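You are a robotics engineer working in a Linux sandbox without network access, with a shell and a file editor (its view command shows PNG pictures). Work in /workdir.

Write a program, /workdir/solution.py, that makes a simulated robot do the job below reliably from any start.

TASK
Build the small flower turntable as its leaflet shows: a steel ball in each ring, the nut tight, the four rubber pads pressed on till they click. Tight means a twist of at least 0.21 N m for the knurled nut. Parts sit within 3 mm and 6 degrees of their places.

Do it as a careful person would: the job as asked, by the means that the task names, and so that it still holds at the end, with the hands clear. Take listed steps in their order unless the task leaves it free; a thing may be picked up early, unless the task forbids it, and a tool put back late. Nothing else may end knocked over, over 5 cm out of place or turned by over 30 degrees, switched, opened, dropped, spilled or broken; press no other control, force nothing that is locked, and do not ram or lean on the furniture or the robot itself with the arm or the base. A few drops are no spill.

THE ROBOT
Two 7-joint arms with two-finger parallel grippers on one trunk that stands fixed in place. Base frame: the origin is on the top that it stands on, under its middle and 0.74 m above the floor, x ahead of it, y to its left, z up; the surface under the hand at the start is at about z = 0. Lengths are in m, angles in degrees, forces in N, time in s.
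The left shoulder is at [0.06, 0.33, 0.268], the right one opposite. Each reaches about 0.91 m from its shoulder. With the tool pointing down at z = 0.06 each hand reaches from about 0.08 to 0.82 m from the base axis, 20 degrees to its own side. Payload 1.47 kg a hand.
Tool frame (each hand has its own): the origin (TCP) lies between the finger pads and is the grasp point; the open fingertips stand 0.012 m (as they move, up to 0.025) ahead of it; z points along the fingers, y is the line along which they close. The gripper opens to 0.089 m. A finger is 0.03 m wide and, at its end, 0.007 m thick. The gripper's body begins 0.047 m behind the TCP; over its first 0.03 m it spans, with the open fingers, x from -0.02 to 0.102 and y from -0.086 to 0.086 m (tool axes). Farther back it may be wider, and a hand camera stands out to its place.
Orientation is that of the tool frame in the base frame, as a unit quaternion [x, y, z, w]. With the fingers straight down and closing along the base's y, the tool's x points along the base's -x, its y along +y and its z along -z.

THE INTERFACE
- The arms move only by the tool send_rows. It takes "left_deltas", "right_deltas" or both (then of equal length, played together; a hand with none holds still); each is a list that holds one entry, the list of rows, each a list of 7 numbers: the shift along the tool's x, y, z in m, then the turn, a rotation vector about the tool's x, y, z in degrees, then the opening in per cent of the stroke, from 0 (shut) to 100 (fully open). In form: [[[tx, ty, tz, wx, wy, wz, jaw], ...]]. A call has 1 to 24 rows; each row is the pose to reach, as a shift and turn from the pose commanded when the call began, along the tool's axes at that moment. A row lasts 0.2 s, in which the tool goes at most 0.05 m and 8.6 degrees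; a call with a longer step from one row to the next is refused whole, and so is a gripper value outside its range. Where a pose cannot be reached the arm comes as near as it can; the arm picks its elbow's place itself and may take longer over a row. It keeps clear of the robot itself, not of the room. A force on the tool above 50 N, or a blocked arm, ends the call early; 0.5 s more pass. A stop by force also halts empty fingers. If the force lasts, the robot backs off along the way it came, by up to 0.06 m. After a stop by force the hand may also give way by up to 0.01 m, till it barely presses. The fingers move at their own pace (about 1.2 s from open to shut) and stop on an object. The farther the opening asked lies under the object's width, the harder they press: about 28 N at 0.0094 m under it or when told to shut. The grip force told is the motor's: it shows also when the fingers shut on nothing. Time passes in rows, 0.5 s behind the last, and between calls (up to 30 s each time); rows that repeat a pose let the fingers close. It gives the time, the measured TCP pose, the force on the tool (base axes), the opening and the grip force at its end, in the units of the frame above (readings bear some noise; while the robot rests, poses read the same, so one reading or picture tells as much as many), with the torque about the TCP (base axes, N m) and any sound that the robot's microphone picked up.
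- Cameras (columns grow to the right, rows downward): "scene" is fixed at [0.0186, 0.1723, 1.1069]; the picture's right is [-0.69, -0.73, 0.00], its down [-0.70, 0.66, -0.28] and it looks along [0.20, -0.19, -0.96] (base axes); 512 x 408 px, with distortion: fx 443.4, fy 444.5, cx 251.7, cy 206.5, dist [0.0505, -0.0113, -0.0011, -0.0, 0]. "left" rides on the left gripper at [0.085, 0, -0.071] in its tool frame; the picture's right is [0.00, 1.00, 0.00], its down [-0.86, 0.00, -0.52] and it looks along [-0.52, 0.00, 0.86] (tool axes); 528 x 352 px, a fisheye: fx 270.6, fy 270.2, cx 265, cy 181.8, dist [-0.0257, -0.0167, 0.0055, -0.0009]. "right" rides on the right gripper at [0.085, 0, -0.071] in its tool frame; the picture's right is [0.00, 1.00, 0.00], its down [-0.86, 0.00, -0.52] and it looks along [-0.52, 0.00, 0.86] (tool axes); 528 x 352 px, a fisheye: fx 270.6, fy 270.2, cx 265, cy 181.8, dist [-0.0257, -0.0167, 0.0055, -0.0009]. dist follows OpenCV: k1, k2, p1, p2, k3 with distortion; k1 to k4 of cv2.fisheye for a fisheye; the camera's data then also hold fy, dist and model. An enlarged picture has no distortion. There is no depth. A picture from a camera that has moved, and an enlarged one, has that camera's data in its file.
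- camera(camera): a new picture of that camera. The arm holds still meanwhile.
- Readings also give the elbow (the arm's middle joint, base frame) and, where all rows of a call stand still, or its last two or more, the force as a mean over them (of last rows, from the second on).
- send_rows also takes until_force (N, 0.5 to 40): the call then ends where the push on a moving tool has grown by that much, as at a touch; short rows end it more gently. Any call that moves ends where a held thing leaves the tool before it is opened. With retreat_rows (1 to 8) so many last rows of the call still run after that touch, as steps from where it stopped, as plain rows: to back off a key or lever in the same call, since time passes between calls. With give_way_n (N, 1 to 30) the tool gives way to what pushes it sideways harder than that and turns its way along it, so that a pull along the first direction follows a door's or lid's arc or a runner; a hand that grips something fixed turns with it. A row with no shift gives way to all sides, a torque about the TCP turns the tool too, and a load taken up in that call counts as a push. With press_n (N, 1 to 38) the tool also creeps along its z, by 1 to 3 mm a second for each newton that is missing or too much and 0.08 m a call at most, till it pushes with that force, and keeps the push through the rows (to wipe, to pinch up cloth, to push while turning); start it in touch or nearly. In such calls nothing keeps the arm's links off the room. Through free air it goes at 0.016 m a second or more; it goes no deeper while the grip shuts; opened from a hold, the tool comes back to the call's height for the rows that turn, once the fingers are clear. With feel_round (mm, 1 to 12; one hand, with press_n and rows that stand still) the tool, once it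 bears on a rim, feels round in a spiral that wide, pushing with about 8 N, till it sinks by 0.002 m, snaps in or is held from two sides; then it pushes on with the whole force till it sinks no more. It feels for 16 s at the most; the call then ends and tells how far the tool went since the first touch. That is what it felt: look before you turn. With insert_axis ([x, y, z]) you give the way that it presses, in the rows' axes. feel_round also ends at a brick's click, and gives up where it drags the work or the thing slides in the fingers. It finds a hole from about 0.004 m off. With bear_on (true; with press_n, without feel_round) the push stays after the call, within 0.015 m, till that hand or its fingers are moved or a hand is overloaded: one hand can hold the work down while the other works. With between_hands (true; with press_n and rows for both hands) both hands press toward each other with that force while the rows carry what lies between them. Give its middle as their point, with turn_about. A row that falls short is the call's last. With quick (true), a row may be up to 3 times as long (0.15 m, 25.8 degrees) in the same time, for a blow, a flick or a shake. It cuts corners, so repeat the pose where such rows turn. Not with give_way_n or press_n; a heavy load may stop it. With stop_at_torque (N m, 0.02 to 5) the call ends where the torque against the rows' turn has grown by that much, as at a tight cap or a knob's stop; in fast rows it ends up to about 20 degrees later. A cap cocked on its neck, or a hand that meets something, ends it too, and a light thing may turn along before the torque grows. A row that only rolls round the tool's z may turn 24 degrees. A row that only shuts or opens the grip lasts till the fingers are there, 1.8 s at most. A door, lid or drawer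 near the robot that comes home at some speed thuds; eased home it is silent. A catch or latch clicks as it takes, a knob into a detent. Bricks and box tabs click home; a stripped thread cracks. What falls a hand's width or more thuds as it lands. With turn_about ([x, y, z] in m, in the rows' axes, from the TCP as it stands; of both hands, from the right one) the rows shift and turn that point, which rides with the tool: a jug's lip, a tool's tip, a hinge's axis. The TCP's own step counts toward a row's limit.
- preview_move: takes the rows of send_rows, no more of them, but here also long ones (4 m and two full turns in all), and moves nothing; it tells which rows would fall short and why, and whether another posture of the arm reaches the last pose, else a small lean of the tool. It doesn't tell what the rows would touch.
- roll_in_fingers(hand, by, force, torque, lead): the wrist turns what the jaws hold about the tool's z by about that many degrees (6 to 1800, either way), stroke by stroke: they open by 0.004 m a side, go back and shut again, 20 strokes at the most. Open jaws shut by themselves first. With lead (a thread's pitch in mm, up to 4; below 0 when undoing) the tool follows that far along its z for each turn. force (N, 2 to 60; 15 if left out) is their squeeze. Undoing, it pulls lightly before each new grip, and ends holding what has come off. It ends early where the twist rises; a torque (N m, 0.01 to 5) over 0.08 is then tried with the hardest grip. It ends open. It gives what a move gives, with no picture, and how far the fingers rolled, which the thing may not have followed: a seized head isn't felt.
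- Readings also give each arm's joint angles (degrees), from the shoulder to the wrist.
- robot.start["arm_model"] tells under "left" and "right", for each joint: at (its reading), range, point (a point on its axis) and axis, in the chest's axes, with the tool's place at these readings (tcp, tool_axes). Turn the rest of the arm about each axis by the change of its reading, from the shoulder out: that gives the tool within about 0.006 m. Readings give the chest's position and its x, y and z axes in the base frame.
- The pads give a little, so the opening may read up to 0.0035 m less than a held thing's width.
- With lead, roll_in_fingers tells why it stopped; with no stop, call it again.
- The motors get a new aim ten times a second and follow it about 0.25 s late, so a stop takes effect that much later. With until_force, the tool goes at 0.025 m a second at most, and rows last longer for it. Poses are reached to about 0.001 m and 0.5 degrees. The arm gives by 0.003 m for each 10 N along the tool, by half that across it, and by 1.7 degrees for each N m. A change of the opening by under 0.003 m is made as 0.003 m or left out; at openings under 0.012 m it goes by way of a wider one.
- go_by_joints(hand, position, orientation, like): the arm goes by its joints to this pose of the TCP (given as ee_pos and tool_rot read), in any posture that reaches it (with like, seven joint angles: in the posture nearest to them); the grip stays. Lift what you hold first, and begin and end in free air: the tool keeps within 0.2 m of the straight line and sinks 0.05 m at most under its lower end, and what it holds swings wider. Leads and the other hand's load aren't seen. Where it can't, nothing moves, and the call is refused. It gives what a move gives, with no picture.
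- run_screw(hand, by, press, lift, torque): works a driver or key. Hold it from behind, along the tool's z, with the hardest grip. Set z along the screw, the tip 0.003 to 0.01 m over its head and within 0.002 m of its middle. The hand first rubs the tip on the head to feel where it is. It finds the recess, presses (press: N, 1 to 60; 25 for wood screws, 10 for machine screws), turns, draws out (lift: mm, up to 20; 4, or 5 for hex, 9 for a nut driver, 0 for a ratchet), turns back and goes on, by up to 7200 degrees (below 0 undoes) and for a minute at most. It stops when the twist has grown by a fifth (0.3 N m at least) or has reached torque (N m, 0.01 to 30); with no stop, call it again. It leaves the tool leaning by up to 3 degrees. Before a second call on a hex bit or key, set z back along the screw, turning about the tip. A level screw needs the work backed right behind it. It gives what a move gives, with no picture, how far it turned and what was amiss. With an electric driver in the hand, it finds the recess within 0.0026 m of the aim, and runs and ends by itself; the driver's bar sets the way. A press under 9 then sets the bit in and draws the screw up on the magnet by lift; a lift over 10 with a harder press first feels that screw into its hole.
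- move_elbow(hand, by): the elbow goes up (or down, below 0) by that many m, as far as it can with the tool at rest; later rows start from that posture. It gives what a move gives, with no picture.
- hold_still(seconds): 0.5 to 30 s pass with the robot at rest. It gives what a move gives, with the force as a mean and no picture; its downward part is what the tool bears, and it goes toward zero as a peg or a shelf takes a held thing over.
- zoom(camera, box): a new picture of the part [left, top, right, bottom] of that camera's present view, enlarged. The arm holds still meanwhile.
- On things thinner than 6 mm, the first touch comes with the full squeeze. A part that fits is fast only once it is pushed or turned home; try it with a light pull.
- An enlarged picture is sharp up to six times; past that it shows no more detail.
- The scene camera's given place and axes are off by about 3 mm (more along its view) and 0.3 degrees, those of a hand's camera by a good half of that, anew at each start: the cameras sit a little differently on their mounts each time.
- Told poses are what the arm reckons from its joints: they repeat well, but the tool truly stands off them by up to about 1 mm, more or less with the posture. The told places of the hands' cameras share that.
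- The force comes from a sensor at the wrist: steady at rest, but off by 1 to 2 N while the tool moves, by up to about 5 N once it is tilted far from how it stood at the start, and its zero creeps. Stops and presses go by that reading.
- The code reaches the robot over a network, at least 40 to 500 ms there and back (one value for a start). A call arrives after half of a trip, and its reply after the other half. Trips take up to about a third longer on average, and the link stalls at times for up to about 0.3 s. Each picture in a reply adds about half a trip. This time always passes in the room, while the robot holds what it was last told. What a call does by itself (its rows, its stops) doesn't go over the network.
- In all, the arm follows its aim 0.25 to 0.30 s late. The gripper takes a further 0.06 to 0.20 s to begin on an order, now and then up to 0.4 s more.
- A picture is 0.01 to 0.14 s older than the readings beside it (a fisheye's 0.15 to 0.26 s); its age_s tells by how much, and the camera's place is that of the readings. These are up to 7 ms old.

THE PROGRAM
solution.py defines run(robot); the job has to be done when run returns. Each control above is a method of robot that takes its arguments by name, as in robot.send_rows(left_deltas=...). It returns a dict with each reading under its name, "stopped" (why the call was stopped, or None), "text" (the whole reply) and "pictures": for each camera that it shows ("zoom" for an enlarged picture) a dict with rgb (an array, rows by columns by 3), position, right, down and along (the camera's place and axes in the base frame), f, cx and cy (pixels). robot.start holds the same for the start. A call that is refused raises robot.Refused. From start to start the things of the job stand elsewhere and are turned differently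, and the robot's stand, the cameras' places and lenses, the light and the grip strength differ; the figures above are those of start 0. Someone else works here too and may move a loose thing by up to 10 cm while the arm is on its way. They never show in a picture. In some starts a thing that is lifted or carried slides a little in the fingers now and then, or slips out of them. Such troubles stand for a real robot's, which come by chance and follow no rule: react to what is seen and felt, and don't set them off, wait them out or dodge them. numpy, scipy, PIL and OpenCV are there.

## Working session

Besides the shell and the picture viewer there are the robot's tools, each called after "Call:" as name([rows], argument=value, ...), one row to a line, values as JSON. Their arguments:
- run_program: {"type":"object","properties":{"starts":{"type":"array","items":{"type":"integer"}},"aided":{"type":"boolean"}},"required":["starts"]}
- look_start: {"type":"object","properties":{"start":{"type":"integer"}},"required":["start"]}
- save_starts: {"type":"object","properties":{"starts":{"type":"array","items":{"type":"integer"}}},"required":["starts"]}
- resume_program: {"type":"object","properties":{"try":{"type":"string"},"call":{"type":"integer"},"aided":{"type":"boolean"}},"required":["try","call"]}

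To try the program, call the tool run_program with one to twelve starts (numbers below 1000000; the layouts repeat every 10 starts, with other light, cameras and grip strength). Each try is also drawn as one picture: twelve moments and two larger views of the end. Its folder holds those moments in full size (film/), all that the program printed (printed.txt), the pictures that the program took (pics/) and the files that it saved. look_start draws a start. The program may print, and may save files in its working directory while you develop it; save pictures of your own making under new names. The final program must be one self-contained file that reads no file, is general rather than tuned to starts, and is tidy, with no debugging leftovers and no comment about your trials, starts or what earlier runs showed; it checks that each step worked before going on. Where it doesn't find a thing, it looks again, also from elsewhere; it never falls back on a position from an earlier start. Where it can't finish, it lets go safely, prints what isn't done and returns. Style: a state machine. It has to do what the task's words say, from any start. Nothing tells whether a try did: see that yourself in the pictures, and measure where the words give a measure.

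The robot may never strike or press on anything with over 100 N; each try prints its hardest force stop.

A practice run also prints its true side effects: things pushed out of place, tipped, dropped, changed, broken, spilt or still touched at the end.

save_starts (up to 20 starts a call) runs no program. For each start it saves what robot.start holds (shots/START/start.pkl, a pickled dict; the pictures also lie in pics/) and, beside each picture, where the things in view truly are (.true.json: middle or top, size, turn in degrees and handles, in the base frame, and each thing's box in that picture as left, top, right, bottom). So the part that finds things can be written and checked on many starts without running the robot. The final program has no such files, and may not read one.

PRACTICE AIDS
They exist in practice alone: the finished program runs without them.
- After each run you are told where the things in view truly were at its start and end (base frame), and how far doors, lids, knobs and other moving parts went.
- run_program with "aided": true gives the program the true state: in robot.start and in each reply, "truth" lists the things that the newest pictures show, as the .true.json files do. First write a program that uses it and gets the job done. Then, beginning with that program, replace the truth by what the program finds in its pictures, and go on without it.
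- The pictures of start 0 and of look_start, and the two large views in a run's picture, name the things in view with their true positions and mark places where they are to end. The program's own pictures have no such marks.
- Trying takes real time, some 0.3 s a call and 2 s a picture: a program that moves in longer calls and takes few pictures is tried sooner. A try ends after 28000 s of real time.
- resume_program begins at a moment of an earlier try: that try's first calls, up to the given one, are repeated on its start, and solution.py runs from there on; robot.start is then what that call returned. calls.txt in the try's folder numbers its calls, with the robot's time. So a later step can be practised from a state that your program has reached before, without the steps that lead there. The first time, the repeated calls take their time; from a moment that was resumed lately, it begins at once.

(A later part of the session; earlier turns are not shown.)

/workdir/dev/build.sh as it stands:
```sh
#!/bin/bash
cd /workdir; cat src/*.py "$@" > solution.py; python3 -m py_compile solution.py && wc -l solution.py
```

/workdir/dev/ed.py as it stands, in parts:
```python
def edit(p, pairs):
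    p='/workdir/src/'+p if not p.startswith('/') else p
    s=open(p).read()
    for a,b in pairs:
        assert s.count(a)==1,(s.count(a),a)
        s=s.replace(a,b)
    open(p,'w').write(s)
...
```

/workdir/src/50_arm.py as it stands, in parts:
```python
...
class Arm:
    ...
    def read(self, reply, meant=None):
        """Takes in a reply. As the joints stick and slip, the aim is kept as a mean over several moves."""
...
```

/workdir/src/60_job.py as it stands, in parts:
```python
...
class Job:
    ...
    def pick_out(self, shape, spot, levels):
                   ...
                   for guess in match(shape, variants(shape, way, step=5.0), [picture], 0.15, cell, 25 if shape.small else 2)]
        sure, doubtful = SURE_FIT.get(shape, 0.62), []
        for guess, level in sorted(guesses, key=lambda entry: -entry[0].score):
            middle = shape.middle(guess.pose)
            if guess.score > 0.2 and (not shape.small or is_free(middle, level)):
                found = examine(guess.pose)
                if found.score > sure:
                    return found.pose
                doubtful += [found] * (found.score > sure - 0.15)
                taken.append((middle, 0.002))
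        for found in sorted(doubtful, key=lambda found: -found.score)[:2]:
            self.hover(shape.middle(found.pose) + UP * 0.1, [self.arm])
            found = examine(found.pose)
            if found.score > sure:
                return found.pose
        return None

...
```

```bash
cd /workdir; cat dev/ed.py; python3 - <<'E'
exec(open('dev/ed.py').read())
edit('60_job.py',[("""                doubtful += [found] * (found.score > sure - 0.15)
""","""                if found.score > sure - 0.15:
                    doubtful.append(found)
""")])
E
dev/build.sh; grep -n "!!\|force" runs/037_start23/log.txt | head -40; cat dev/fb.sh; cat dev/log.py
```

```text
def edit(p, pairs):
    p='/workdir/src/'+p if not p.startswith('/') else p
    s=open(p).read()
    for a,b in pairs:
        assert s.count(a)==1,(s.count(a),a)
        s=s.replace(a,b)
    open(p,'w').write(s)
def between(p, a, b, new):
    p='/workdir/src/'+p if not p.startswith('/') else p
    s=open(p).read(); assert s.count(a)==1,(s.count(a),a)
    i=s.index(a); j=s.index(b,i+len(a)) if b else len(s)
    open(p,'w').write(s[:i]+new+s[j:])
1791 solution.py
33:    65.1 l send_ n=21 {'until_force': 3.0} p=[244.6  64.7  43.9] gap=40.1 F=[-0.7, 0.3, 1.2] sw=-72 q4,7=[158, -110] out=0.374 stopped in row 21 (left hand): TOUCH; the commanded pose now lies on the row's line, as fa 
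53:   105.0 r send_ n=21 {'until_force': 3.0} p=[243.4  63.   44. ] gap=40.1 F=[0.0, 0.1, 0.6] sw=-49 q4,7=[135, -61] out=0.365 stopped in row 21 (right hand): TOUCH; the commanded pose now lies on the row's line, as f 
78:   137.3 r send_ n=19 {'until_force': 3.0} p=[389.1 -62.6  24.7] gap=31.9 F=[0.0, 0.0, 0.5] sw=-13 q4,7=[138, 120] out=0.384 stopped in row 19 (right hand): TOUCH; the commanded pose now lies on the row's line, as f 
85:!! FAULT bush share 0.88 at [255.42  55.47  95.83] t=150.1
87:!! MOUNT: the bush slipped out of the fingers.
131:   176.9 r send_ n=19 {'until_force': 3.0} p=[266.3  46.8  44.9] gap=31.9 F=[-0.3, 0.1, 0.3] sw=-14 q4,7=[137, -67] out=0.351 stopped in row 19 (right hand): TOUCH; the commanded pose now lies on the row's line, as f 
137:!! FAULT bush share 0.46 at [255.26  53.88  92.26] t=182.6
139:!! MOUNT: the bush slipped out of the fingers.
179:   211.1 r send_ n=19 {'until_force': 3.0} p=[265.   45.6  44.5] gap=32.4 F=[-0.6, -0.1, 0.8] sw=-21 q4,7=[137, -45] out=0.354 stopped in row 19 (right hand): TOUCH; the commanded pose now lies on the row's line, as f 
185:!! FAULT bush share 0.59 at [251.62  57.24  98.02] t=216.7
187:!! MOUNT: the bush slipped out of the fingers.
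230:   242.1 r send_ n=19 {'until_force': 3.0} p=[263.9  46.2  44.6] gap=32.4 F=[-0.3, -0.4, 0.9] sw=-21 q4,7=[137, -45] out=0.354 stopped in row 19 (right hand): TOUCH; the commanded pose now lies on the row's line, as f 
236:!! FAULT bush share 0.83 at [244.31  65.79  99.04] t=247.8
238:!! MOUNT: the bush slipped out of the fingers.
281:   273.0 r send_ n=19 {'until_force': 3.0} p=[258.6  48.8  44.6] gap=32.4 F=[0.1, 0.0, 0.7] sw=-31 q4,7=[137, -42] out=0.358 stopped in row 19 (right hand): TOUCH; the commanded pose now lies on the row's line, as f 
291:   294.4 r send_ n=21 {'until_force': 4.0} p=[243.5  66.6  56.7] gap=16.8 F=[-0.2, 0.1, 0.3] sw=-22 q4,7=[135, 123] out=0.352 stopped in row 21 (right hand): TOUCH; the commanded pose now lies on the row's line, as f 
303:   307.2 r send_ n=6 {'until_force': 3.0} p=[ 160.2 -138.5   29.8] gap=42.0 F=[-0.3, -0.1, 0.0] sw=14 q4,7=[179, 98] out=0.467 stopped in row 5 (right hand): TOUCH; the commanded pose now lies on the row's line, as fa 
304:   308.5 r send_ n=1  p=[ 160.3 -138.    31.1] gap=32.9 F=[-0.2, 0.2, 0.3] sw=14 q4,7=[179, 98] out=0.468 stopped in row 1 (right hand): the force on the tool passed its limit at 50 N (the reading 
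310:   318.7 r send_ n=14 {'until_force': 3.0} p=[243.2  66.2  82.6] gap=32.9 F=[0.0, 0.3, 0.0] sw=-6 q4,7=[134, 116] out=0.357  
314:   324.9 r send_ n=18 {'until_force': 4.0} p=[244.6  66.9  51.1] gap=32.4 F=[-0.2, 0.3, 0.3] sw=-2 q4,7=[135, 120] out=0.342 stopped in row 18 (right hand): TOUCH; the commanded pose now lies on the row's line, as f 
333:   340.9 r send_ n=11 {'until_force': 3.0} p=[ 208.  -353.5   42.3] gap=27.6 F=[-0.1, 0.1, 0.7] sw=15 q4,7=[177, 13] out=0.447 stopped in row 10 (right hand): TOUCH; the commanded pose now lies on the row's line, as f 
344:   357.5 r send_ n=8 {'until_force': 4.0} p=[183.4  41.9  54.1] gap=16.1 F=[-0.3, -0.1, 0.3] sw=34 q4,7=[145, 12] out=0.361 stopped in row 7 (right hand): TOUCH; the commanded pose now lies on the row's line, as fa 
372:   374.9 r send_ n=11 {'until_force': 3.0} p=[ 227.6 -391.    41.7] gap=27.6 F=[0.3, -0.2, 0.4] sw=-13 q4,7=[176, -4] out=0.413 stopped in row 11 (right hand): TOUCH; the commanded pose now lies on the row's line, as f 
383:   391.4 r send_ n=8 {'until_force': 4.0} p=[272.8 111.9  54.2] gap=16.1 F=[-0.3, -0.1, 0.1] sw=11 q4,7=[123, -1] out=0.314 stopped in row 7 (right hand): TOUCH; the commanded pose now lies on the row's line, as fa 
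411:   408.8 r send_ n=11 {'until_force': 3.0} p=[ 243.5 -334.7   41.6] gap=27.6 F=[0.0, -0.1, 0.5] sw=-36 q4,7=[175, -17] out=0.390 stopped in row 11 (right hand): TOUCH; the commanded pose now lies on the row's line, as f 
420:   421.8 r send_ n=8 {'until_force': 4.0} p=[259.9   3.2  54.2] gap=16.1 F=[-0.3, -0.2, 0.7] sw=-27 q4,7=[146, -12] out=0.373 stopped in row 7 (right hand): TOUCH; the commanded pose now lies on the row's line, as fa 
445:   437.8 r send_ n=11 {'until_force': 3.0} p=[ 265.2 -371.2   40.5] gap=27.6 F=[-1.2, 0.1, 0.9] sw=-30 q4,7=[176, -15] out=0.397 stopped in row 11 (right hand): TOUCH; the commanded pose now lies on the row's line, as f 
455:   453.4 r send_ n=8 {'until_force': 4.0} p=[226.9 121.3  54.1] gap=16.1 F=[-0.3, 0.0, 0.4] sw=3 q4,7=[125, 8] out=0.317 stopped in row 7 (right hand): TOUCH; the commanded pose now lies on the row's line, as fa 
480:   469.9 r send_ n=11 {'until_force': 3.0} p=[ 303.3 -350.7   39. ] gap=27.6 F=[-0.5, -0.2, 0.8] sw=-38 q4,7=[174, -24] out=0.395 stopped in row 11 (right hand): TOUCH; the commanded pose now lies on the row's line, as f 
491:   485.3 r send_ n=8 {'until_force': 4.0} p=[192.3  95.2  54.2] gap=16.1 F=[-0.4, 0.3, 0.2] sw=-14 q4,7=[133, -19] out=0.338 stopped in row 5 (right hand): TOUCH; the commanded pose now lies on the row's line, as fa 
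516:   502.7 r send_ n=11 {'until_force': 3.0} p=[ 281.1 -315.5   40.3] gap=28.1 F=[-0.7, 0.3, 0.9] sw=-30 q4,7=[174, -38] out=0.403 stopped in row 11 (right hand): TOUCH; the commanded pose now lies on the row's line, as f 
526:   516.8 r send_ n=8 {'until_force': 4.0} p=[216.2  10.8  54.2] gap=16.1 F=[-0.1, -0.1, 0.7] sw=-22 q4,7=[149, -23] out=0.376 stopped in row 6 (right hand): TOUCH; the commanded pose now lies on the row's line, as fa 
549:   535.0 r send_ n=11 {'until_force': 3.0} p=[ 339.8 -331.1   38.9] gap=27.6 F=[-0.2, -0.1, 0.0] sw=-47 q4,7=[167, 31] out=0.402 stopped in row 10 (right hand): TOUCH; the commanded pose now lies on the row's line, as f 
558:   548.4 r send_ n=8 {'until_force': 4.0} p=[297.3  37.9  54.1] gap=16.1 F=[-0.4, -0.1, 0.8] sw=-36 q4,7=[135, 57] out=0.365 stopped in row 6 (right hand): TOUCH; the commanded pose now lies on the row's line, as fa 
582:   566.6 r send_ n=11 {'until_force': 3.0} p=[ 319.9 -293.7   38.9] gap=28.3 F=[-0.1, 0.1, 0.0] sw=-29 q4,7=[170, 29] out=0.409 stopped in row 11 (right hand): TOUCH; the commanded pose now lies on the row's line, as f 
594:   582.3 r send_ n=8 {'until_force': 4.0} p=[303.2  84.2  54.2] gap=16.1 F=[-0.2, -0.1, 0.6] sw=-14 q4,7=[125, 58] out=0.336 stopped in row 6 (right hand): TOUCH; the commanded pose now lies on the row's line, as fa 
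616:   605.0 l send_ n=13 {'until_force': 3.0} p=[286.1 267.7  38.4] gap=28.3 F=[0.2, -0.1, -0.2] sw=-28 q4,7=[175, -99] out=0.409  
618:   611.6 l send_ n=21 {'until_force': 25.0} p=[346.  302.8  38.9] gap=7.9 F=[-0.4, -0.4, -0.2] sw=-36 q4,7=[166, -102] out=0.410  
628:   633.6 l send_ n=16 {'until_force': 3.0} p=[293.  340.8  22.9] gap=52.3 F=[0.2, 0.0, 0.0] sw=-74 q4,7=[175, 76] out=0.371 stopped in row 16 (left hand): TOUCH; the commanded pose now lies on the row's line, as fa 
636:   647.5 l send_ n=14 {'until_force': 3.0} p=[244.1  64.9  78. ] gap=36.0 F=[0.2, -0.2, -2.4] sw=-67 q4,7=[156, 92] out=0.373  
#!/bin/bash
# usage: dev/fb.sh '{("ball",1):"r"}'
cd /workdir; python3 - "$1" <<'P'
import sys
open('/tmp/fault.py','w').write(open('/workdir/dev/log.py').read()+open('/workdir/dev/fault.py').read().replace('@@',sys.argv[1]))
P
dev/build.sh /tmp/fault.py


# ---- development log
import time as _time
np.set_printoptions(precision=2, suppress=True, linewidth=200)
_LOG = open("log.txt", "w"); _N = [0]; _T = [0.0]; _print = print
def log(*a): _print(*a, file=_LOG, flush=True)
def print(*a):
    log("!!", *a)
    if not str(a[0]).startswith(("glint", "pockets", "pad", "dbg")): _print(*a)
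_fit = fit
def fit(shape, pose, pictures, *a, **k):
    f = _fit(shape, pose, pictures, *a, **k); _N[0] += 1
    log(f"    fit#{_N[0]} {shape.name} score {f.score:.2f} at {f.pose.p*1000} moved {(f.pose.p-pose.p)*1000} yaw {f.pose.yaw:.1f} tilt {f.pose.tilt:.1f}" + (f" mount {f.mount.p*1000} {turn_vector(f.mount.R)}" if norm(f.mount.p) else ""))
    pic = pictures[-1]; im = pic.rgb[:, :, ::-1].astype("u1").copy()
    placed = pic.camera @ f.mount.inv() @ pic.camera.inv() @ f.pose
    pts, px, ac, found = pic.find_edges(shape, placed, 0.0005)
    for (u, v), ok in zip(pic.project(placed @ pts), found):
        cv2.circle(im, (int(u*16), int(v*16)), 16, (0, 255, 0) if ok else (0, 0, 255), -1, cv2.LINE_AA, 4)
    cv2.imwrite(f"f{_N[0]:03d}_{shape.name[:6].replace(' ','')}.jpg", im)
    return f
_call = Arm.call
def _logged(self, control, **k):
    r = _call(self, control, **k)
    if "time" in r:
        _T[0] = r["time"]; s = self.side; rows = k.get(s + "_deltas", [[]])[0]
        opts = {a: b for a, b in k.items() if a in ("until_force", "press_n", "feel_round", "by", "torque")}
        log(f"  {r['time']:6.1f} {s[0]} {control[:5]} n={len(rows)} {opts or ''} p={vec(*r[s+'_ee_pos'])*1000} gap={r[s+'_finger_gap']*1000:.1f} F={r[s+'_ft_force']} sw={r[s+'_joint angles'][0]-r[s+'_joint angles'][2]:.0f} q4,7={[round(r[s+'_joint angles'][i]) for i in (3,6)]} out={self.joints.outreach(vec(*r[s+'_joint angles'])):.3f} {(r['stopped'] or '').replace('the force on the tool changed by as much as was asked','TOUCH')[:90]} {r.get('heard') or ''}")
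    return r
Arm.call = _logged
def _wrap(name):
    f = getattr(Job, name)
    def g(self):
        log(f"== {name} {self.kind.name} t={_T[0]}")
        out = f(self)
        if name == "survey":
            for t in self.loose: t.shape is not BALL and log("    ", t.shape.name, t.pose.p*1000, round(t.pose.yaw))
            cv2.imwrite("terrain.png", (np.sqrt(self.terrain().heights()/0.35)*255).astype("u1")[::-1, ::-1])
            import pickle; pickle.dump(dict(centre=self.centre, heights=self.room.heights, walls=self.room.walls, loose=[(t.shape.name, t.pose.p, t.pose.R) for t in self.loose if t.shape is not BALL]), open(f"survey{_T[0]:.0f}.pkl", "wb")); log("    walls", self.room.walls)
        return out
    setattr(Job, name, g)
for _s in State:
    if hasattr(Job, _s.name.lower()): _wrap(_s.name.lower())

_glint = glint
def glint(picture, pose):
    g = _glint(picture, pose); log(f"    glint {g:.2f} at {pose.p*1000}"); return g
```

```bash
cd /workdir; sed -n 295,312p runs/037_start23/log.txt | cut -c1-260; grep -n "50 N" runs/037_start23/calls.txt | cut -c1-700; head -3 runs/037_start23/calls.txt | cut -c1-300; grep -l "limit at 50" runs/*/log.txt
```

```text
   299.1 r send_ n=5  p=[244.2  65.8 161. ] gap=25.9 F=[0.0, 0.2, 0.1] sw=-31 q4,7=[130, 109] out=0.383  
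    fit#122 base score 0.86 at [244.11  65.45   0.58] moved [-0.03 -0.3  -0.04] yaw 0.0 tilt 0.0
    fit#123 bush score 0.72 at [244.55  65.7   20.42] moved [ 0.44  0.24 -0.2 ] yaw 0.0 tilt 0.0
== approach cage t=299.1
   302.9 r send_ n=12  p=[ 158.4 -141.4   90.3] gap=42.0 F=[-0.3, 0.3, 0.3] sw=4 q4,7=[176, 93] out=0.513  
    fit#124 cage score 0.86 at [ 159.89 -139.15    0.3 ] moved [ 0.89 -0.15  0.3 ] yaw 7.8 tilt 0.0
== pick cage t=302.9
   305.4 r send_ n=4  p=[ 159.8 -138.9   36.2] gap=42.0 F=[-0.2, 0.0, 0.1] sw=15 q4,7=[179, 98] out=0.476  
   307.2 r send_ n=6 {'until_force': 3.0} p=[ 160.2 -138.5   29.8] gap=42.0 F=[-0.3, -0.1, 0.0] sw=14 q4,7=[179, 98] out=0.467 stopped in row 5 (right hand): TOUCH; the commanded pose now lies on the row's line, as fa 
   308.5 r send_ n=1  p=[ 160.3 -138.    31.1] gap=32.9 F=[-0.2, 0.2, 0.3] sw=14 q4,7=[179, 98] out=0.468 stopped in row 1 (right hand): the force on the tool passed its limit at 50 N (the reading 
   309.7 r send_ n=2  p=[ 159.9 -138.9   46.5] gap=32.9 F=[-0.1, 0.1, -0.2] sw=15 q4,7=[178, 98] out=0.488  
== mount cage t=309.7
   313.1 r send_ n=12  p=[244.7  65.9 109.7] gap=32.9 F=[-0.2, 0.0, 0.1] sw=-8 q4,7=[133, 114] out=0.368  
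   314.1 r send_ n=1  p=[243.   66.1 110.6] gap=32.9 F=[-0.4, 0.2, 0.0] sw=-9 q4,7=[133, 114] out=0.368  
   315.1 r send_ n=1  p=[243.1  66.  110.4] gap=32.9 F=[-0.3, 0.0, -0.1] sw=-9 q4,7=[133, 114] out=0.368  
   318.7 r send_ n=14 {'until_force': 3.0} p=[243.2  66.2  82.6] gap=32.9 F=[0.0, 0.3, 0.0] sw=-6 q4,7=[134, 116] out=0.357  
    fit#125 cage score 0.81 at [243.64  66.15  51.81] moved [ 0.06  0.56 -0.25] yaw 15.8 tilt 0.1
    fit#126 pin score 0.87 at [244.32  65.91  69.62] moved [0.21 0.45 0.  ] yaw 0.0 tilt 0.0
1 0.9 s send_rows
2 3.0 s send_rows
3 4.9 s go_by_joints
runs/024_start30/log.txt
runs/037_start23/log.txt
```

```bash
cd /workdir; grep -n "cage" runs/*/log.txt | grep '!!' | grep -v FAULT | cut -c1-160 | tail -40; grep -n -B6 -A3 "limit at 50" runs/024_start30/log.txt | cut -c1-220
```

```text
runs/032_start31/log.txt:168:!! MOUNT: the cage slipped out of the fingers.
runs/034_start30/log.txt:111:!! MOUNT: the cage slipped out of the fingers.
runs/034_start30/log.txt:328:!! Not done: cage (1 to go), ball (8 to go), disc (1 to go), washer (1 to go), nut (1 to go), pad (4 to go), tightening the nut, pr
runs/034_start31/log.txt:120:!! MOUNT: the cage slipped out of the fingers.
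runs/034_start31/log.txt:342:!! Not done: cage (1 to go), ball (8 to go), disc (1 to go), washer (1 to go), nut (1 to go), pad (4 to go), tightening the nut, pr
runs/034_start33/log.txt:110:!! MOUNT: the cage slipped out of the fingers.
runs/034_start34/log.txt:112:!! MOUNT: the cage slipped out of the fingers.
runs/034_start34/log.txt:170:!! MOUNT: the cage slipped out of the fingers.
runs/034_start34/log.txt:202:!! PICK: the fingers didn't close on the cage.
runs/034_start34/log.txt:249:!! The cage isn't where it was; looking for it.
runs/034_start34/log.txt:271:!! PICK: the fingers didn't close on the cage.
runs/034_start34/log.txt:319:!! MOUNT: the cage slipped out of the fingers.
runs/034_start34/log.txt:367:!! The cage isn't where it was; looking for it.
runs/035_start30/log.txt:247:!! MOUNT: the cage slipped out of the fingers.
runs/035_start30/log.txt:280:!! MOUNT: the cage slipped out of the fingers.
runs/035_start30/log.txt:313:!! MOUNT: the cage slipped out of the fingers.
runs/035_start31/log.txt:122:!! MOUNT: the cage slipped out of the fingers.
runs/035_start31/log.txt:166:!! PICK: the cage slipped out of the fingers.
runs/035_start31/log.txt:470:!! Not done: cage (1 to go), ball (8 to go), disc (1 to go), washer (1 to go), nut (1 to go), pad (4 to go), tightening the nut, pr
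runs/035_start34/log.txt:110:!! MOUNT: the cage slipped out of the fingers.
runs/035_start34/log.txt:171:!! MOUNT: the cage slipped out of the fingers.
runs/035_start34/log.txt:203:!! PICK: the fingers didn't close on the cage.
runs/035_start34/log.txt:257:!! MOUNT: the cage slipped out of the fingers.
runs/035_start35/log.txt:119:!! MOUNT: the cage slipped out of the fingers.
runs/035_start35/log.txt:164:!! MOUNT: the cage slipped out of the fingers.
runs/035_start35/log.txt:196:!! MOUNT: the cage slipped out of the fingers.
runs/036_start30/log.txt:114:!! MOUNT: the cage slipped out of the fingers.
runs/036_start30/log.txt:148:!! MOUNT: the cage slipped out of the fingers.
runs/036_start30/log.txt:180:!! MOUNT: the cage slipped out of the fingers.
runs/036_start31/log.txt:121:!! MOUNT: the cage slipped out of the fingers.
runs/036_start31/log.txt:193:!! MOUNT: the cage slipped out of the fingers.
runs/036_start31/log.txt:253:!! MOUNT: the cage slipped out of the fingers.
runs/036_start34/log.txt:109:!! MOUNT: the cage slipped out of the fingers.
runs/036_start34/log.txt:164:!! PICK: the fingers didn't close on the cage.
runs/036_start34/log.txt:190:!! MOUNT: the cage slipped out of the fingers.
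runs/036_start34/log.txt:223:!! MOUNT: the cage slipped out of the fingers.
runs/036_start34/log.txt:539:!! MOUNT: the cage isn't under the ball.
runs/036_start35/log.txt:122:!! MOUNT: the cage slipped out of the fingers.
runs/036_start35/log.txt:167:!! MOUNT: the cage slipped out of the fingers.
runs/036_start35/log.txt:201:!! MOUNT: the cage slipped out of the fingers.
183-    glint 0.98 at [ 191.08 -260.72   11.  ]
184-    glint 0.86 at [ 149.21 -257.36   11.  ]
185-   235.1 r send_ n=3  p=[ 279.3 -288.8   37.8] gap=88.7 F=[-0.5, 0.0, 0.1] sw=-43 q4,7=[177, -3] out=0.390  
186-   235.9 r send_ n=1  p=[ 280.4 -289.1   38.5] gap=88.7 F=[-0.1, -0.1, 0.1] sw=-42 q4,7=[177, -3] out=0.391  
187-   239.2 r send_ n=13 {'until_force': 3.0} p=[ 280.5 -289.1   13.2] gap=88.7 F=[0.0, 0.1, 0.0] sw=-45 q4,7=[177, -3] out=0.398  
188-   240.4 r send_ n=1  p=[ 281.3 -288.9   15.8] gap=80.1 F=[-0.7, -1.0, 6.3] sw=-45 q4,7=[177, -3] out=0.397  
189:   241.7 r send_ n=7 {'until_force': 15} p=[ 289.1 -286.8   15.9] gap=80.1 F=[0.6, 0.0, 1.0] sw=-47 q4,7=[176, -2] out=0.397 stopped in row 3 (right hand): the force on the tool passed its limit at 50 N (the reading 
190-   242.9 r send_ n=1  p=[ 288.9 -286.9   15.6] gap=88.7 F=[0.0, 0.2, -0.1] sw=-48 q4,7=[176, -2] out=0.397  
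191-   244.6 r send_ n=5  p=[ 288.4 -286.8   65.6] gap=88.7 F=[-0.1, -0.1, -0.2] sw=-41 q4,7=[175, -2] out=0.386  
192-== approach ball t=244.6
```

```bash
cd /workdir; for f in runs/03[4-7]_*/log.txt; do echo $f; grep -A5 "== pick cage" $f | grep -v "==\|^--" | awk '{printf "%s | ", $0; if (NR%5==0) print ""}' | sed -E 's/sw=[^|]*\|/|/g; s/[0-9.]+ [lr] send_ n=[0-9]+//g; s/ +/ /g' | cut -c1-330; done | head -70
```

```text
runs/034_start30/log.txt
 p=[ 259. -103. 35.9] gap=42.0 F=[-0.1, -0.1, 0.1] | {'until_force': 3.0} p=[ 259.9 -103.9 29.9] gap=42.0 F=[-0.1, 0.0, 0.5] | p=[ 259.2 -102.7 30.9] gap=42.0 F=[0.0, 0.0, 0.2] | p=[ 259.3 -102.6 31. ] gap=34.0 F=[0.0, 0.1, 0.5] | p=[ 258.7 -103. 47. ] gap=34.0 F=[-0.1, 0.4, -0.3] | 
runs/034_start31/log.txt
 p=[ 205. -203.7 36.6] gap=41.6 F=[-0.7, 1.1, -0.2] | p=[ 204.5 -203.7 36.8] gap=41.6 F=[-0.6, 1.0, 0.1] | {'until_force': 3.0} p=[ 203.8 -203.8 29.8] gap=41.6 F=[-0.2, 0.7, 1.0] | p=[ 203.9 -203.8 30.8] gap=41.9 F=[-0.3, 0.9, 0.2] | p=[ 203.9 -203.8 30.9] gap=32.7 F=[-0.3, 0.8, 0.3] | 
runs/034_start33/log.txt
 p=[ 158.7 -138.2 36.3] gap=42.0 F=[0.7, -0.2, 0.4] | p=[ 158.6 -138.5 35.8] gap=42.0 F=[0.5, -0.2, 0.2] | {'until_force': 3.0} p=[ 158.7 -138.1 29.8] gap=42.0 F=[0.3, -0.2, 0.6] | p=[ 158.8 -139.8 30.7] gap=42.0 F=[0.2, -0.1, 0.3] | p=[ 159. -139.7 30.8] gap=34.0 F=[-0.4, -0.4, 2.2] | 
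 p=[187.7 -67.9 62.9] gap=42.0 F=[-0.1, -0.1, -0.3] | {'until_force': 3.0} p=[188. -67.7 41.3] gap=42.0 F=[0.4, -0.3, -0.1] | p=[188. -68.5 41.4] gap=42.0 F=[0.4, -0.2, -0.2] | p=[187.9 -68.1 42.2] gap=32.8 F=[0.8, -0.2, 1.6] | p=[186.9 -68.6 58.4] gap=32.8 F=[0.4, -0.2, -0.7] | 
 p=[ 179.3 -119. 36.9] gap=41.6 F=[0.1, -0.3, 0.4] | p=[ 179.3 -119. 36.8] gap=41.6 F=[0.3, -0.4, 0.3] | {'until_force': 3.0} p=[ 180. -118.4 29.7] gap=41.6 F=[0.3, -0.3, 0.7] | p=[ 178.5 -119.8 30.8] gap=41.6 F=[0.1, -0.1, 0.3] | p=[ 178.5 -119.9 30.7] gap=32.8 F=[0.1, -0.1, 0.2] | 
runs/034_start34/log.txt
 p=[ 309.6 -249.7 36.4] gap=42.2 F=[-0.1, 0.8, -0.2] | p=[ 310.1 -251. 36.3] gap=42.2 F=[-0.5, 0.7, -0.4] | {'until_force': 3.0} p=[ 310.5 -251. 30.3] gap=42.2 F=[-0.1, 0.0, 0.3] | p=[ 308.9 -250.4 31.2] gap=42.2 F=[0.0, 0.5, 0.1] | p=[ 308.9 -250.5 31.3] gap=34.0 F=[0.1, 0.7, 0.3] | 
 p=[ 336.1 -155.1 75.4] gap=42.2 F=[-0.3, 0.7, -0.4] | p=[ 336.3 -155.3 75.6] gap=42.2 F=[-0.3, 0.8, 0.1] | {'until_force': 3.0} p=[ 336.8 -155.2 47.3] gap=42.2 F=[-0.4, 0.4, -0.1] | p=[ 336.8 -155.2 47.4] gap=42.2 F=[-0.5, 0.5, -0.3] | p=[ 336.9 -155.2 47.7] gap=32.6 F=[-0.6, 0.5, 0.9] | 
 p=[ 299.1 -220. 36.2] gap=41.5 F=[-0.4, 0.9, -0.4] | {'until_force': 3.0} p=[ 299.7 -219.9 30.5] gap=41.5 F=[-0.6, 1.0, 0.3] | p=[ 299.7 -220.1 31.3] gap=41.5 F=[-0.5, 0.8, 0.0] | p=[ 299.8 -220.2 31.3] gap=32.6 F=[-0.6, 1.0, 0.1] | p=[ 299.6 -220. 47.5] gap=32.6 F=[-0.5, 0.5, -0.7] | 
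 p=[ 320.7 -168.9 67.9] gap=41.5 F=[-0.3, 1.2, 0.1] | p=[ 320.4 -168.1 68.3] gap=41.5 F=[-0.4, 0.4, -0.2] | {'until_force': 3.0} p=[ 320.5 -168.5 44.6] gap=41.5 F=[-0.4, 0.7, -0.3] | p=[ 320.6 -168.7 44.7] gap=41.5 F=[-0.2, 0.9, -0.5] | p=[ 321.8 -168.4 47.9] gap=21.8 F=[-0.3, 0.1, -0.1] | 
 p=[ 326.1 -168.9 69.3] gap=42.2 F=[0.1, 0.0, -0.2] | p=[ 326.6 -168.6 69.6] gap=42.2 F=[0.0, 0.3, -0.2] | p=[ 326.6 -168.5 69.6] gap=42.2 F=[0.1, 0.4, -0.3] | {'until_force': 3.0} p=[ 326.5 -168.2 45.2] gap=42.2 F=[-0.1, 0.4, -0.4] | p=[ 325.1 -168.9 44.7] gap=42.2 F=[0.1, 0.4, -0.2] | 
 p=[ 327.3 -168.1 71.5] gap=42.2 F=[0.8, 0.7, 0.1] | p=[ 327.2 -168.1 71.4] gap=42.2 F=[0.5, 0.5, -0.2] | {'until_force': 3.0} p=[ 327. -167.4 44.4] gap=42.2 F=[0.5, 0.7, 0.3] | p=[ 327.1 -167.2 44.6] gap=42.2 F=[0.4, 0.7, 0.2] | p=[ 327.3 -167.6 45.1] gap=32.6 F=[0.6, 0.9, 0.4] | 
 p=[ 299.9 -220.1 36.1] gap=41.5 F=[0.6, 0.0, -0.4] | {'until_force': 3.0} p=[ 299.8 -219.8 30.4] gap=41.5 F=[-0.1, 0.2, 0.4] | p=[ 299.9 -220. 31.4] gap=41.5 F=[0.4, 0.2, -0.1] | p=[ 299.9 -220. 31.3] gap=32.6 F=[0.4, 0.3, -0.2] | p=[ 299.3 -220.3 46.7] gap=32.6 F=[0.4, 0.4, -0.4] | 
 p=[ 318.2 -177.2 66.4] gap=42.5 F=[0.3, 0.4, -0.1] | {'until_force': 3.0} p=[ 318.3 -177.4 42.9] gap=42.5 F=[0.5, 0.4, -0.2] | p=[ 318.1 -177.6 42.9] gap=42.5 F=[0.2, 0.4, -0.1] | p=[ 318.3 -177.5 43.3] gap=34.0 F=[0.4, 0.7, 1.0] | p=[ 317.3 -177.6 59.9] gap=34.0 F=[0.4, -0.2, -0.3] | 
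 p=[ 299.1 -221.7 36.6] gap=42.2 F=[0.7, 0.3, 0.3] | p=[ 299.1 -221.8 36.7] gap=42.2 F=[0.1, 0.3, -0.1] | p=[ 299. -221.8 36.7] gap=42.2 F=[0.1, 0.5, 0.0] | {'until_force': 3.0} p=[ 299.3 -221.4 30.4] gap=42.2 F=[0.4, 0.3, 0.4] | p=[ 298.4 -221.8 31.3] gap=42.2 F=[-0.2, 0.1, -0.3] | 
runs/035_start30/log.txt
 p=[ 259.5 -102.3 36. ] gap=41.7 F=[-0.5, -0.2, 0.0] | {'until_force': 3.0} p=[ 259.1 -102.8 29.8] gap=41.7 F=[-0.4, -0.2, 0.4] | p=[ 260.1 -101.5 30.8] gap=41.7 F=[-0.4, 0.1, -0.1] | p=[ 260.2 -101.5 30.8] gap=34.0 F=[-0.2, -0.1, 0.0] | p=[ 260.1 -101.8 46.3] gap=34.0 F=[-0.3, -0.1, -0.5] | 
 p=[246.6 57.5 56.1] gap=42.0 F=[-0.4, -0.2, -0.1] | p=[246.9 57.4 56.5] gap=42.0 F=[-0.3, -0.4, 0.0] | {'until_force': 3.0} p=[247.1 57.2 50. ] gap=42.0 F=[-0.2, -0.5, 0.1] | p=[247.5 58.2 50.8] gap=42.0 F=[-0.3, -0.4, -0.2] | p=[247.5 58.2 50.7] gap=32.8 F=[-0.3, -0.3, 0.0] | 
 p=[251.6 56.4 55.9] gap=41.7 F=[-0.4, -0.3, -0.1] | {'until_force': 3.0} p=[252. 56.1 49.8] gap=41.7 F=[-0.5, -0.6, 0.3] | p=[251.9 56.7 50.8] gap=41.7 F=[-0.6, -0.2, -0.4] | p=[250.9 56.6 51.1] gap=32.8 F=[-0.2, -0.6, 0.4] | p=[251. 56.9 67.3] gap=32.8 F=[-0.4, -0.3, -0.4] | 
 p=[250.8 47.7 55.8] gap=42.0 F=[-0.3, -0.3, -0.2] | {'until_force': 3.0} p=[251.1 47.3 49.9] gap=42.0 F=[-0.6, -0.2, 0.0] | p=[250.5 48.5 51. ] gap=42.0 F=[-0.4, -0.1, -0.1] | p=[250.5 48.5 51. ] gap=34.0 F=[-0.1, -0.4, -0.4] | p=[250.6 47.4 67.1] gap=34.0 F=[-0.5, -0.4, -0.5] | 
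runs/035_start31/log.txt
 p=[ 204.5 -203.3 36.8] gap=41.9 F=[-0.4, 1.3, 0.2] | p=[ 203.2 -203. 37. ] gap=41.9 F=[-0.4, 0.9, 0.4] | p=[ 203.4 -203.2 35.7] gap=41.6 F=[-0.4, 0.9, 0.1] | {'until_force': 3.0} p=[ 203.7 -203.4 29.7] gap=41.9 F=[-0.6, 0.9, 0.9] | p=[ 202.7 -203.3 30.5] gap=41.9 F=[-0.3, 0.8, 0.4] | 
 p=[ 220.9 -116.4 68.6] gap=41.9 F=[0.0, -0.1, 0.1] | {'until_force': 3.0} p=[ 221.5 -116.3 42.7] gap=41.9 F=[-0.1, -0.1, 0.1] | p=[ 220.6 -117.4 43.7] gap=41.9 F=[-0.1, -0.1, -0.1] | p=[ 220.6 -117.4 43.9] gap=34.0 F=[-0.2, -0.4, 0.7] | p=[ 220.5 -117.2 59. ] gap=23.1 F=[-0.2, -0.3, 0.1] | 
 p=[ 220.7 -115.4 66. ] gap=42.2 F=[-0.1, -0.1, -0.3] | {'until_force': 3.0} p=[ 220.7 -115.2 43. ] gap=42.2 F=[-0.3, -0.4, 0.9] | p=[ 220.9 -115.4 43.6] gap=42.2 F=[0.0, -0.1, 0.0] | p=[ 220.9 -115.5 43.7] gap=32.7 F=[0.0, -0.6, 0.3] | p=[ 220.8 -115.5 59.3] gap=32.7 F=[0.0, -0.1, -0.2] | 
 p=[ 180.3 -160. 36. ] gap=41.6 F=[0.0, 0.1, 0.1] | p=[ 180.1 -160.3 35.8] gap=41.6 F=[0.4, -0.1, 0.0] | {'until_force': 3.0} p=[ 180.1 -160.4 30. ] gap=41.6 F=[0.1, 0.2, -0.1] | p=[ 180.2 -160.6 30. ] gap=41.6 F=[-0.1, 0.2, 0.0] | p=[ 180.3 -160.3 30.5] gap=32.7 F=[0.5, 0.3, 2.4] | 
runs/035_start34/log.txt
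 p=[ 309.7 -250.1 35.7] gap=42.2 F=[-0.2, 0.6, -0.1] | p=[ 309.5 -249.9 35.8] gap=42.2 F=[-0.2, 1.0, -0.2] | p=[ 309.4 -251.4 36.1] gap=42.2 F=[-0.7, 0.7, -0.3] | {'until_force': 3.0} p=[ 310.2 -250.7 30.3] gap=42.2 F=[-0.1, 0.8, 0.7] | p=[ 308.9 -250.2 31.6] gap=42.2 F=[-0.2, 0.9, 0.2] | 
 p=[ 346.3 -111.3 95.3] gap=42.5 F=[-0.7, 0.9, -0.7] | p=[ 346.3 -111.7 95.4] gap=42.5 F=[-0.6, 0.7, -0.5] | {'until_force': 3.0} p=[ 347.3 -112.3 59.4] gap=42.5 F=[-0.2, -0.1, 1.0] | p=[ 345.1 -111.4 60.5] gap=42.5 F=[-0.4, 0.5, 0.3] | p=[ 345.1 -111.5 60.5] gap=32.6 F=[-0.3, 0.4, 0.4] | 
 p=[ 299.3 -218.2 35.5] gap=42.2 F=[-0.4, 0.4, 0.0] | p=[ 299.5 -219.3 36.2] gap=42.2 F=[-0.5, 0.5, 0.2] | p=[ 298. -219.1 35.9] gap=42.2 F=[-0.1, 0.5, -0.1] | {'until_force': 3.0} p=[ 298.7 -218.9 30.4] gap=42.2 F=[0.0, 0.9, 0.7] | p=[ 299. -218.4 31.5] gap=42.2 F=[-0.1, 0.7, 0.0] | 
 p=[ 348.3 -112.6 94.7] gap=41.5 F=[-0.4, 0.5, -0.2] | p=[ 348.1 -112.6 94.8] gap=41.5 F=[-0.3, 0.5, -0.2] | {'until_force': 3.0} p=[ 348.3 -112.9 59.8] gap=41.5 F=[-0.5, 0.7, 0.1] | p=[ 346.5 -112.3 60.5] gap=41.5 F=[-0.2, 0.7, -0.4] | p=[ 348.2 -112.6 63.9] gap=23.5 F=[-0.4, 0.4, 0.0] | 
 p=[ 343.1 -110.9 92.6] gap=41.5 F=[-0.2, 0.8, 0.0] | {'until_force': 3.0} p=[ 343.4 -110.7 59.3] gap=41.5 F=[-0.1, 0.4, 0.3] | p=[ 342.2 -111. 60.1] gap=41.5 F=[-0.7, 0.6, -0.4] | p=[ 342.7 -110.8 60.2] gap=34.0 F=[0.1, 0.8, 0.1] | p=[ 342.3 -111.5 75.9] gap=34.0 F=[-0.4, 0.3, -1.3] | 
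 p=[ 299. -219.5 35.7] gap=42.2 F=[-0.3, 0.4, -0.6] | p=[ 299.2 -219.4 36.1] gap=42.2 F=[0.1, 0.5, -0.5] | {'until_force': 3.0} p=[ 299.9 -219. 30.3] gap=41.5 F=[-0.2, 0.6, 0.0] | p=[ 299.4 -219.3 31. ] gap=42.2 F=[-0.4, 0.5, -0.4] | p=[ 299.5 -219.3 31.3] gap=34.0 F=[0.0, 0.7, 0.3] | 
 p=[348.8 -81.2 55.8] gap=42.2 F=[0.2, 0.4, -0.3] | p=[348.8 -81.3 56. ] gap=42.2 F=[-0.1, 0.4, -0.2] | {'until_force': 3.0} p=[350.2 -81.5 50.2] gap=42.2 F=[0.1, 0.4, 0.8] | p=[348.8 -81.1 51.6] gap=42.2 F=[-0.3, 0.4, -0.3] | p=[348.6 -81.3 51.5] gap=32.6 F=[0.1, 0.5, -0.2] | 
runs/035_start35/log.txt
 p=[ 238.7 -248.2 35.9] gap=42.5 F=[0.7, 0.3, 0.0] | p=[ 237.3 -249.4 35.6] gap=42.5 F=[-0.3, 0.2, 0.0] | p=[ 237.2 -249.4 36.5] gap=42.5 F=[-0.1, 0.4, -0.1] | {'until_force': 3.0} p=[ 237.4 -249.7 30.5] gap=42.5 F=[-0.4, 0.1, 0.5] | p=[ 238. -248.7 31.5] gap=42.5 F=[-0.1, 0.1, 0.1] | 
 p=[ 323.2 -112.4 56.4] gap=42.0 F=[0.3, -0.1, 0.7] | p=[ 324.3 -112.6 56.5] gap=42.0 F=[-0.1, 0.0, 0.6] | p=[ 324.3 -112.5 56.6] gap=42.0 F=[-0.1, 0.0, 0.5] | {'until_force': 3.0} p=[ 323.4 -113.1 50. ] gap=42.0 F=[-0.3, -0.2, 0.8] | p=[ 323.7 -111.8 51. ] gap=42.0 F=[0.1, 0.0, 0.5] | 
 p=[328.3 -93.1 56.1] gap=42.0 F=[-0.2, 0.0, 0.6] | {'until_force': 3.0} p=[328.6 -93.3 50.1] gap=42.0 F=[0.0, 0.1, 1.0] | p=[328.7 -93.5 51.1] gap=42.0 F=[0.0, -0.2, 0.3] | p=[328.7 -93.4 51.2] gap=32.8 F=[0.2, -0.1, 0.6] | p=[328.4 -92.7 67. ] gap=32.8 F=[0.4, -0.3, -0.1] | 
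 p=[344.2 -69.4 56.7] gap=42.5 F=[0.2, -0.1, 0.4] | p=[344.4 -69.6 56.8] gap=42.5 F=[0.1, 0.1, 0.7] | {'until_force': 3.0} p=[345.3 -69.7 50.1] gap=42.5 F=[0.2, -0.2, 0.8] | p=[343.7 -69.5 51. ] gap=42.5 F=[0.0, -0.3, 0.5] | p=[343.7 -69.5 51.2] gap=32.8 F=[-0.1, 0.0, 0.4] | 
runs/036_start30/log.txt
 p=[ 256.9 -103.6 35.7] gap=42.0 F=[0.0, 0.0, 0.0] | p=[ 257.7 -103.7 35.6] gap=42.0 F=[0.1, 0.1, -0.1] | p=[ 257.6 -103.4 36.9] gap=42.0 F=[-0.1, 0.1, 0.0] | {'until_force': 3.0} p=[ 258.6 -103.1 29.7] gap=42.0 F=[0.0, -0.3, 0.9] | p=[ 258.3 -104.3 30.7] gap=42.0 F=[0.2, 0.3, 0.0] | 
 p=[265.8 70.3 55.6] gap=42.0 F=[0.2, 0.2, 0.2] | p=[265.4 70.1 57. ] gap=42.0 F=[-0.2, 0.1, 0.0] | p=[265.6 70.2 57.1] gap=42.0 F=[-0.2, 0.2, -0.1] | {'until_force': 3.0} p=[266.1 70.7 49.9] gap=42.0 F=[-0.3, 0.0, 0.5] | p=[266. 69.4 50.5] gap=42.0 F=[0.2, 0.0, -0.3] | 
 p=[266. 76. 56.1] gap=42.0 F=[0.2, 0.2, -0.1] | {'until_force': 3.0} p=[266.6 76.4 49.6] gap=42.0 F=[-0.1, -0.3, 0.6] | p=[265.6 76.7 50.7] gap=42.0 F=[-0.3, 0.4, 0.0] | p=[265.6 76.7 50.7] gap=34.0 F=[-0.2, 0.1, 0.5] | p=[265.6 76.4 66.7] gap=34.0 F=[0.0, -0.1, -0.3] | 
 p=[267.7 75.4 56.2] gap=41.7 F=[0.2, -0.1, 0.2] | p=[267.5 75.2 56.1] gap=41.7 F=[0.1, 0.3, 0.0] | {'until_force': 3.0} p=[267.5 76.1 49.6] gap=41.7 F=[0.0, -0.5, 0.7] | p=[267.5 74.8 50.7] gap=41.7 F=[0.1, -0.2, 0.0] | p=[267.5 74.9 50.5] gap=34.0 F=[-0.2, 0.1, -0.1] | 
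runs/036_start31/log.txt
 p=[ 203.5 -203. 36.7] gap=41.6 F=[-0.4, 0.2, 0.0] | p=[ 203.8 -202.9 36.3] gap=41.6 F=[-0.4, 0.7, 0.2] | {'until_force': 3.0} p=[ 204. -203.7 29.9] gap=41.6 F=[-0.3, 0.6, 0.7] | p=[ 202.9 -203.5 30.7] gap=41.6 F=[0.0, 0.7, 0.3] | p=[ 203. -203.5 30.8] gap=32.7 F=[0.0, 0.6, 0.5] | 
 p=[ 219.3 -122.9 48.8] gap=41.9 F=[-0.4, -0.4, 0.0] | p=[ 219.5 -121.5 49. ] gap=41.9 F=[-0.1, 0.0, 0.1] | {'until_force': 3.0} p=[ 219.8 -120.3 41.9] gap=41.9 F=[0.0, -0.2, 0.8] | p=[ 219.7 -121.2 42.7] gap=41.9 F=[-0.2, -0.1, -0.2] | p=[ 219.7 -121.1 42.8] gap=34.0 F=[-0.3, 0.0, 0.5] | 
 p=[ 460. -340.3 36.5] gap=41.6 F=[0.0, 0.1, 0.0] | {'until_force': 3.0} p=[ 460.2 -340.1 29.8] gap=41.9 F=[0.1, 0.0, 0.6] | p=[ 460.1 -340.2 30.8] gap=41.9 F=[0.1, 0.0, -0.1] | p=[ 460.1 -340.1 30.8] gap=34.0 F=[-0.2, 0.0, 0.1] | p=[ 459.7 -339.8 46.7] gap=34.0 F=[0.1, 0.1, -0.3] | 
 p=[ 350.4 -155.1 43.7] gap=41.9 F=[-0.2, 0.1, -0.1] | p=[ 350.3 -155.2 43.6] gap=41.9 F=[0.1, 0.3, 0.2] | {'until_force': 3.0} p=[ 349.8 -155.1 36.6] gap=42.2 F=[0.0, -0.1, 0.8] | p=[ 349.8 -155. 37.7] gap=41.9 F=[0.1, 0.3, -0.2] | p=[ 349.9 -154.9 37.9] gap=32.7 F=[0.1, 0.4, 0.5] | 
 p=[ 481.6 -319.3 36.1] gap=41.6 F=[0.1, -0.1, 0.1] | {'until_force': 3.0} p=[ 482.3 -318.9 29.8] gap=41.6 F=[0.2, 0.2, 0.3] | p=[ 481. -320.2 30.5] gap=41.6 F=[0.1, 0.2, -0.2] | p=[ 481.1 -320.1 30.7] gap=32.7 F=[0.0, 0.4, 0.3] | p=[ 481.4 -319.2 46.9] gap=32.7 F=[0.2, 0.1, -0.4] | 
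 p=[ 328.5 -102.8 50.5] gap=41.9 F=[0.3, 0.1, -0.1] | p=[ 328.4 -103. 50.3] gap=41.6 F=[0.0, 0.2, 0.0] | {'until_force': 3.0} p=[ 328. -102.7 44.1] gap=41.9 F=[0.0, 0.1, 0.7] | p=[ 327.8 -102.6 45. ] gap=41.9 F=[-0.1, 0.3, 0.2] | p=[ 327.9 -102.5 45. ] gap=32.7 F=[0.0, 0.1, 0.1] | 
 p=[ 521.1 -301. 35.8] gap=41.6 F=[0.0, 0.2, 0.2] | {'until_force': 3.0} p=[ 521.6 -300.9 29.7] gap=41.6 F=[-0.2, 0.3, 0.4] | p=[ 519.9 -300.6 30.5] gap=41.6 F=[0.0, 0.2, 0.2] | p=[ 520.1 -300.7 30.7] gap=32.7 F=[-0.2, 0.3, 0.6] | p=[ 520.1 -301. 46.6] gap=32.7 F=[0.3, 0.3, -0.3] | 
runs/036_start34/log.txt
 p=[ 309.8 -250.1 36.9] gap=42.2 F=[-0.4, 1.2, -0.8] | p=[ 309.7 -250.8 36.3] gap=42.2 F=[-0.6, 0.9, -0.6] | {'until_force': 3.0} p=[ 309.9 -250.8 30.4] gap=42.2 F=[-0.3, 0.3, 0.3] | p=[ 309.6 -250. 31.4] gap=42.2 F=[-0.2, 0.6, 0.2] | p=[ 309.8 -249.9 31.4] gap=32.6 F=[-0.5, 0.7, 0.1] | 
 p=[ 348.7 -115.2 65.2] gap=42.5 F=[-0.5, 0.7, -0.3] | p=[ 348.7 -115.3 65.6] gap=42.5 F=[-0.4, 0.6, -0.3] | {'until_force': 3.0} p=[ 350.3 -113.7 59.3] gap=42.5 F=[-0.6, 0.3, 1.4] | p=[ 349.4 -113.8 60.6] gap=42.5 F=[0.0, 0.8, 0.2] | p=[ 349.4 -113.7 60.6] gap=32.3 F=[-0.3, 1.0, 0.4] | 
 p=[ 299.8 -218.7 35.9] gap=42.5 F=[-0.3, 0.3, -0.1] | p=[ 299.9 -218.7 36.2] gap=42.5 F=[-0.4, 0.6, -0.2] | {'until_force': 3.0} p=[ 300.5 -218.6 30.4] gap=42.5 F=[-0.2, 0.1, 0.6] | p=[ 298.4 -218.5 31.7] gap=42.5 F=[0.1, 0.9, -0.1] | p=[ 300.5 -217.5 34.5] gap=23.5 F=[0.0, 0.6, 0.2] | 
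 p=[ 299.4 -217.5 36.1] gap=42.5 F=[-0.1, 0.7, 0.1] | {'until_force': 3.0} p=[ 299.9 -217.6 30.4] gap=42.5 F=[-0.2, 0.9, 0.5] | p=[ 298.8 -217.8 31.1] gap=42.5 F=[0.0, 0.5, -0.3] | p=[ 299. -217.7 31.3] gap=34.0 F=[0.3, 0.6, -0.1] | p=[ 299.4 -217.5 47.8] gap=34.0 F=[-0.2, 0.7, -0.7] | 
 p=[351.5 -78.3 56.2] gap=42.2 F=[-0.3, 0.7, -0.1] | p=[351.5 -78.5 56.4] gap=42.2 F=[-0.4, 0.5, -0.3] | {'until_force': 3.0} p=[351.3 -78.9 50.3] gap=42.2 F=[-0.6, 0.3, 0.3] | p=[351.4 -78.8 51.3] gap=42.2 F=[-0.8, 0.4, -0.5] | p=[351.3 -78.7 51.4] gap=32.6 F=[0.0, 1.1, 0.0] | 
 p=[355.5 -78.3 55.6] gap=42.2 F=[-0.3, 0.6, -0.3] | p=[355.5 -78.4 55.8] gap=42.2 F=[-0.2, 0.4, -0.2] | p=[354.8 -77.4 55.8] gap=42.2 F=[-0.3, 0.4, -0.4] | {'until_force': 3.0} p=[354.5 -77.1 50.3] gap=42.2 F=[-0.2, 0.6, -0.1] | p=[354.9 -78.3 51.7] gap=42.2 F=[0.1, 0.6, -0.4] | 
runs/036_start35/log.txt
 p=[ 236.2 -249.9 36.1] gap=42.5 F=[-0.1, 0.2, -0.1] | p=[ 236.5 -249.5 35.7] gap=42.5 F=[0.2, 0.4, -0.1] | p=[ 236.6 -249.7 35.9] gap=42.5 F=[0.2, 0.3, -0.1] | {'until_force': 3.0} p=[ 236.9 -250. 30.6] gap=42.5 F=[-0.1, 0.2, 0.2] | p=[ 237.2 -249.2 31.7] gap=42.5 F=[-0.1, 0.2, -0.1] | 
 p=[ 319. -112.1 56.8] gap=42.0 F=[-0.2, 0.0, 0.5] | p=[ 319.1 -112.4 55.4] gap=42.0 F=[-0.1, -0.2, 0.6] | p=[ 319.2 -112.3 55.6] gap=42.0 F=[0.1, 0.0, 0.7] | {'until_force': 3.0} p=[ 319.8 -112.2 49.9] gap=42.0 F=[0.0, 0.0, 1.2] | p=[ 319. -112. 51.] gap=42.0 F=[0.1, 0.3, 0.4] | 
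 p=[330.4 -86.8 56.1] gap=42.5 F=[0.1, -0.3, 0.6] | p=[331.7 -88.2 56.3] gap=42.5 F=[-0.1, -0.1, 0.5] | p=[330.6 -87.2 56.2] gap=42.5 F=[0.0, -0.2, 0.3] | {'until_force': 3.0} p=[330.8 -87.7 49.9] gap=42.5 F=[0.1, -0.2, 0.8] | p=[329.8 -87.6 50.9] gap=42.5 F=[0.0, -0.2, 0.5] | 
 p=[346.3 -68.9 55.9] gap=41.5 F=[-0.1, 0.0, 0.7] | p=[346.1 -70. 56. ] gap=41.5 F=[-0.2, 0.0, 0.6] | {'until_force': 3.0} p=[346.7 -70.5 50. ] gap=41.5 F=[-0.1, -0.1, 1.3] | p=[345.9 -70. 51.4] gap=41.5 F=[0.3, -0.8, 0.6] | p=[345.8 -69.8 51.5] gap=32.8 F=[0.1, -0.1, 0.3] | 
runs/037_start20/log.txt
 p=[ 258.4 -103.9 35.8] gap=41.9 F=[-0.1, 0.2, 0.4] | p=[ 257.5 -103.5 36.5] gap=41.9 F=[0.0, 0.5, 0.4] | {'until_force': 3.0} p=[ 257.7 -103. 29.1] gap=41.9 F=[-0.4, 0.6, 1.5] | p=[ 258.1 -102.6 30. ] gap=33.9 F=[0.0, 0.9, 3.0] | p=[ 257.7 -102.8 44.9] gap=33.9 F=[-0.3, 0.6, 0.0] | 
runs/037_start22/log.txt
 p=[ 298.8 -250.5 36.1] gap=41.9 F=[0.1, 0.4, 0.3] | {'until_force': 3.0} p=[ 299.4 -250.7 29.9] gap=41.9 F=[-0.4, 0.5, 0.3] | p=[ 299.2 -250.6 30.6] gap=34.0 F=[0.0, 0.2, 2.6] | p=[ 298.4 -250.6 45.3] gap=34.0 F=[-0.5, 0.2, 0.0] | 
```

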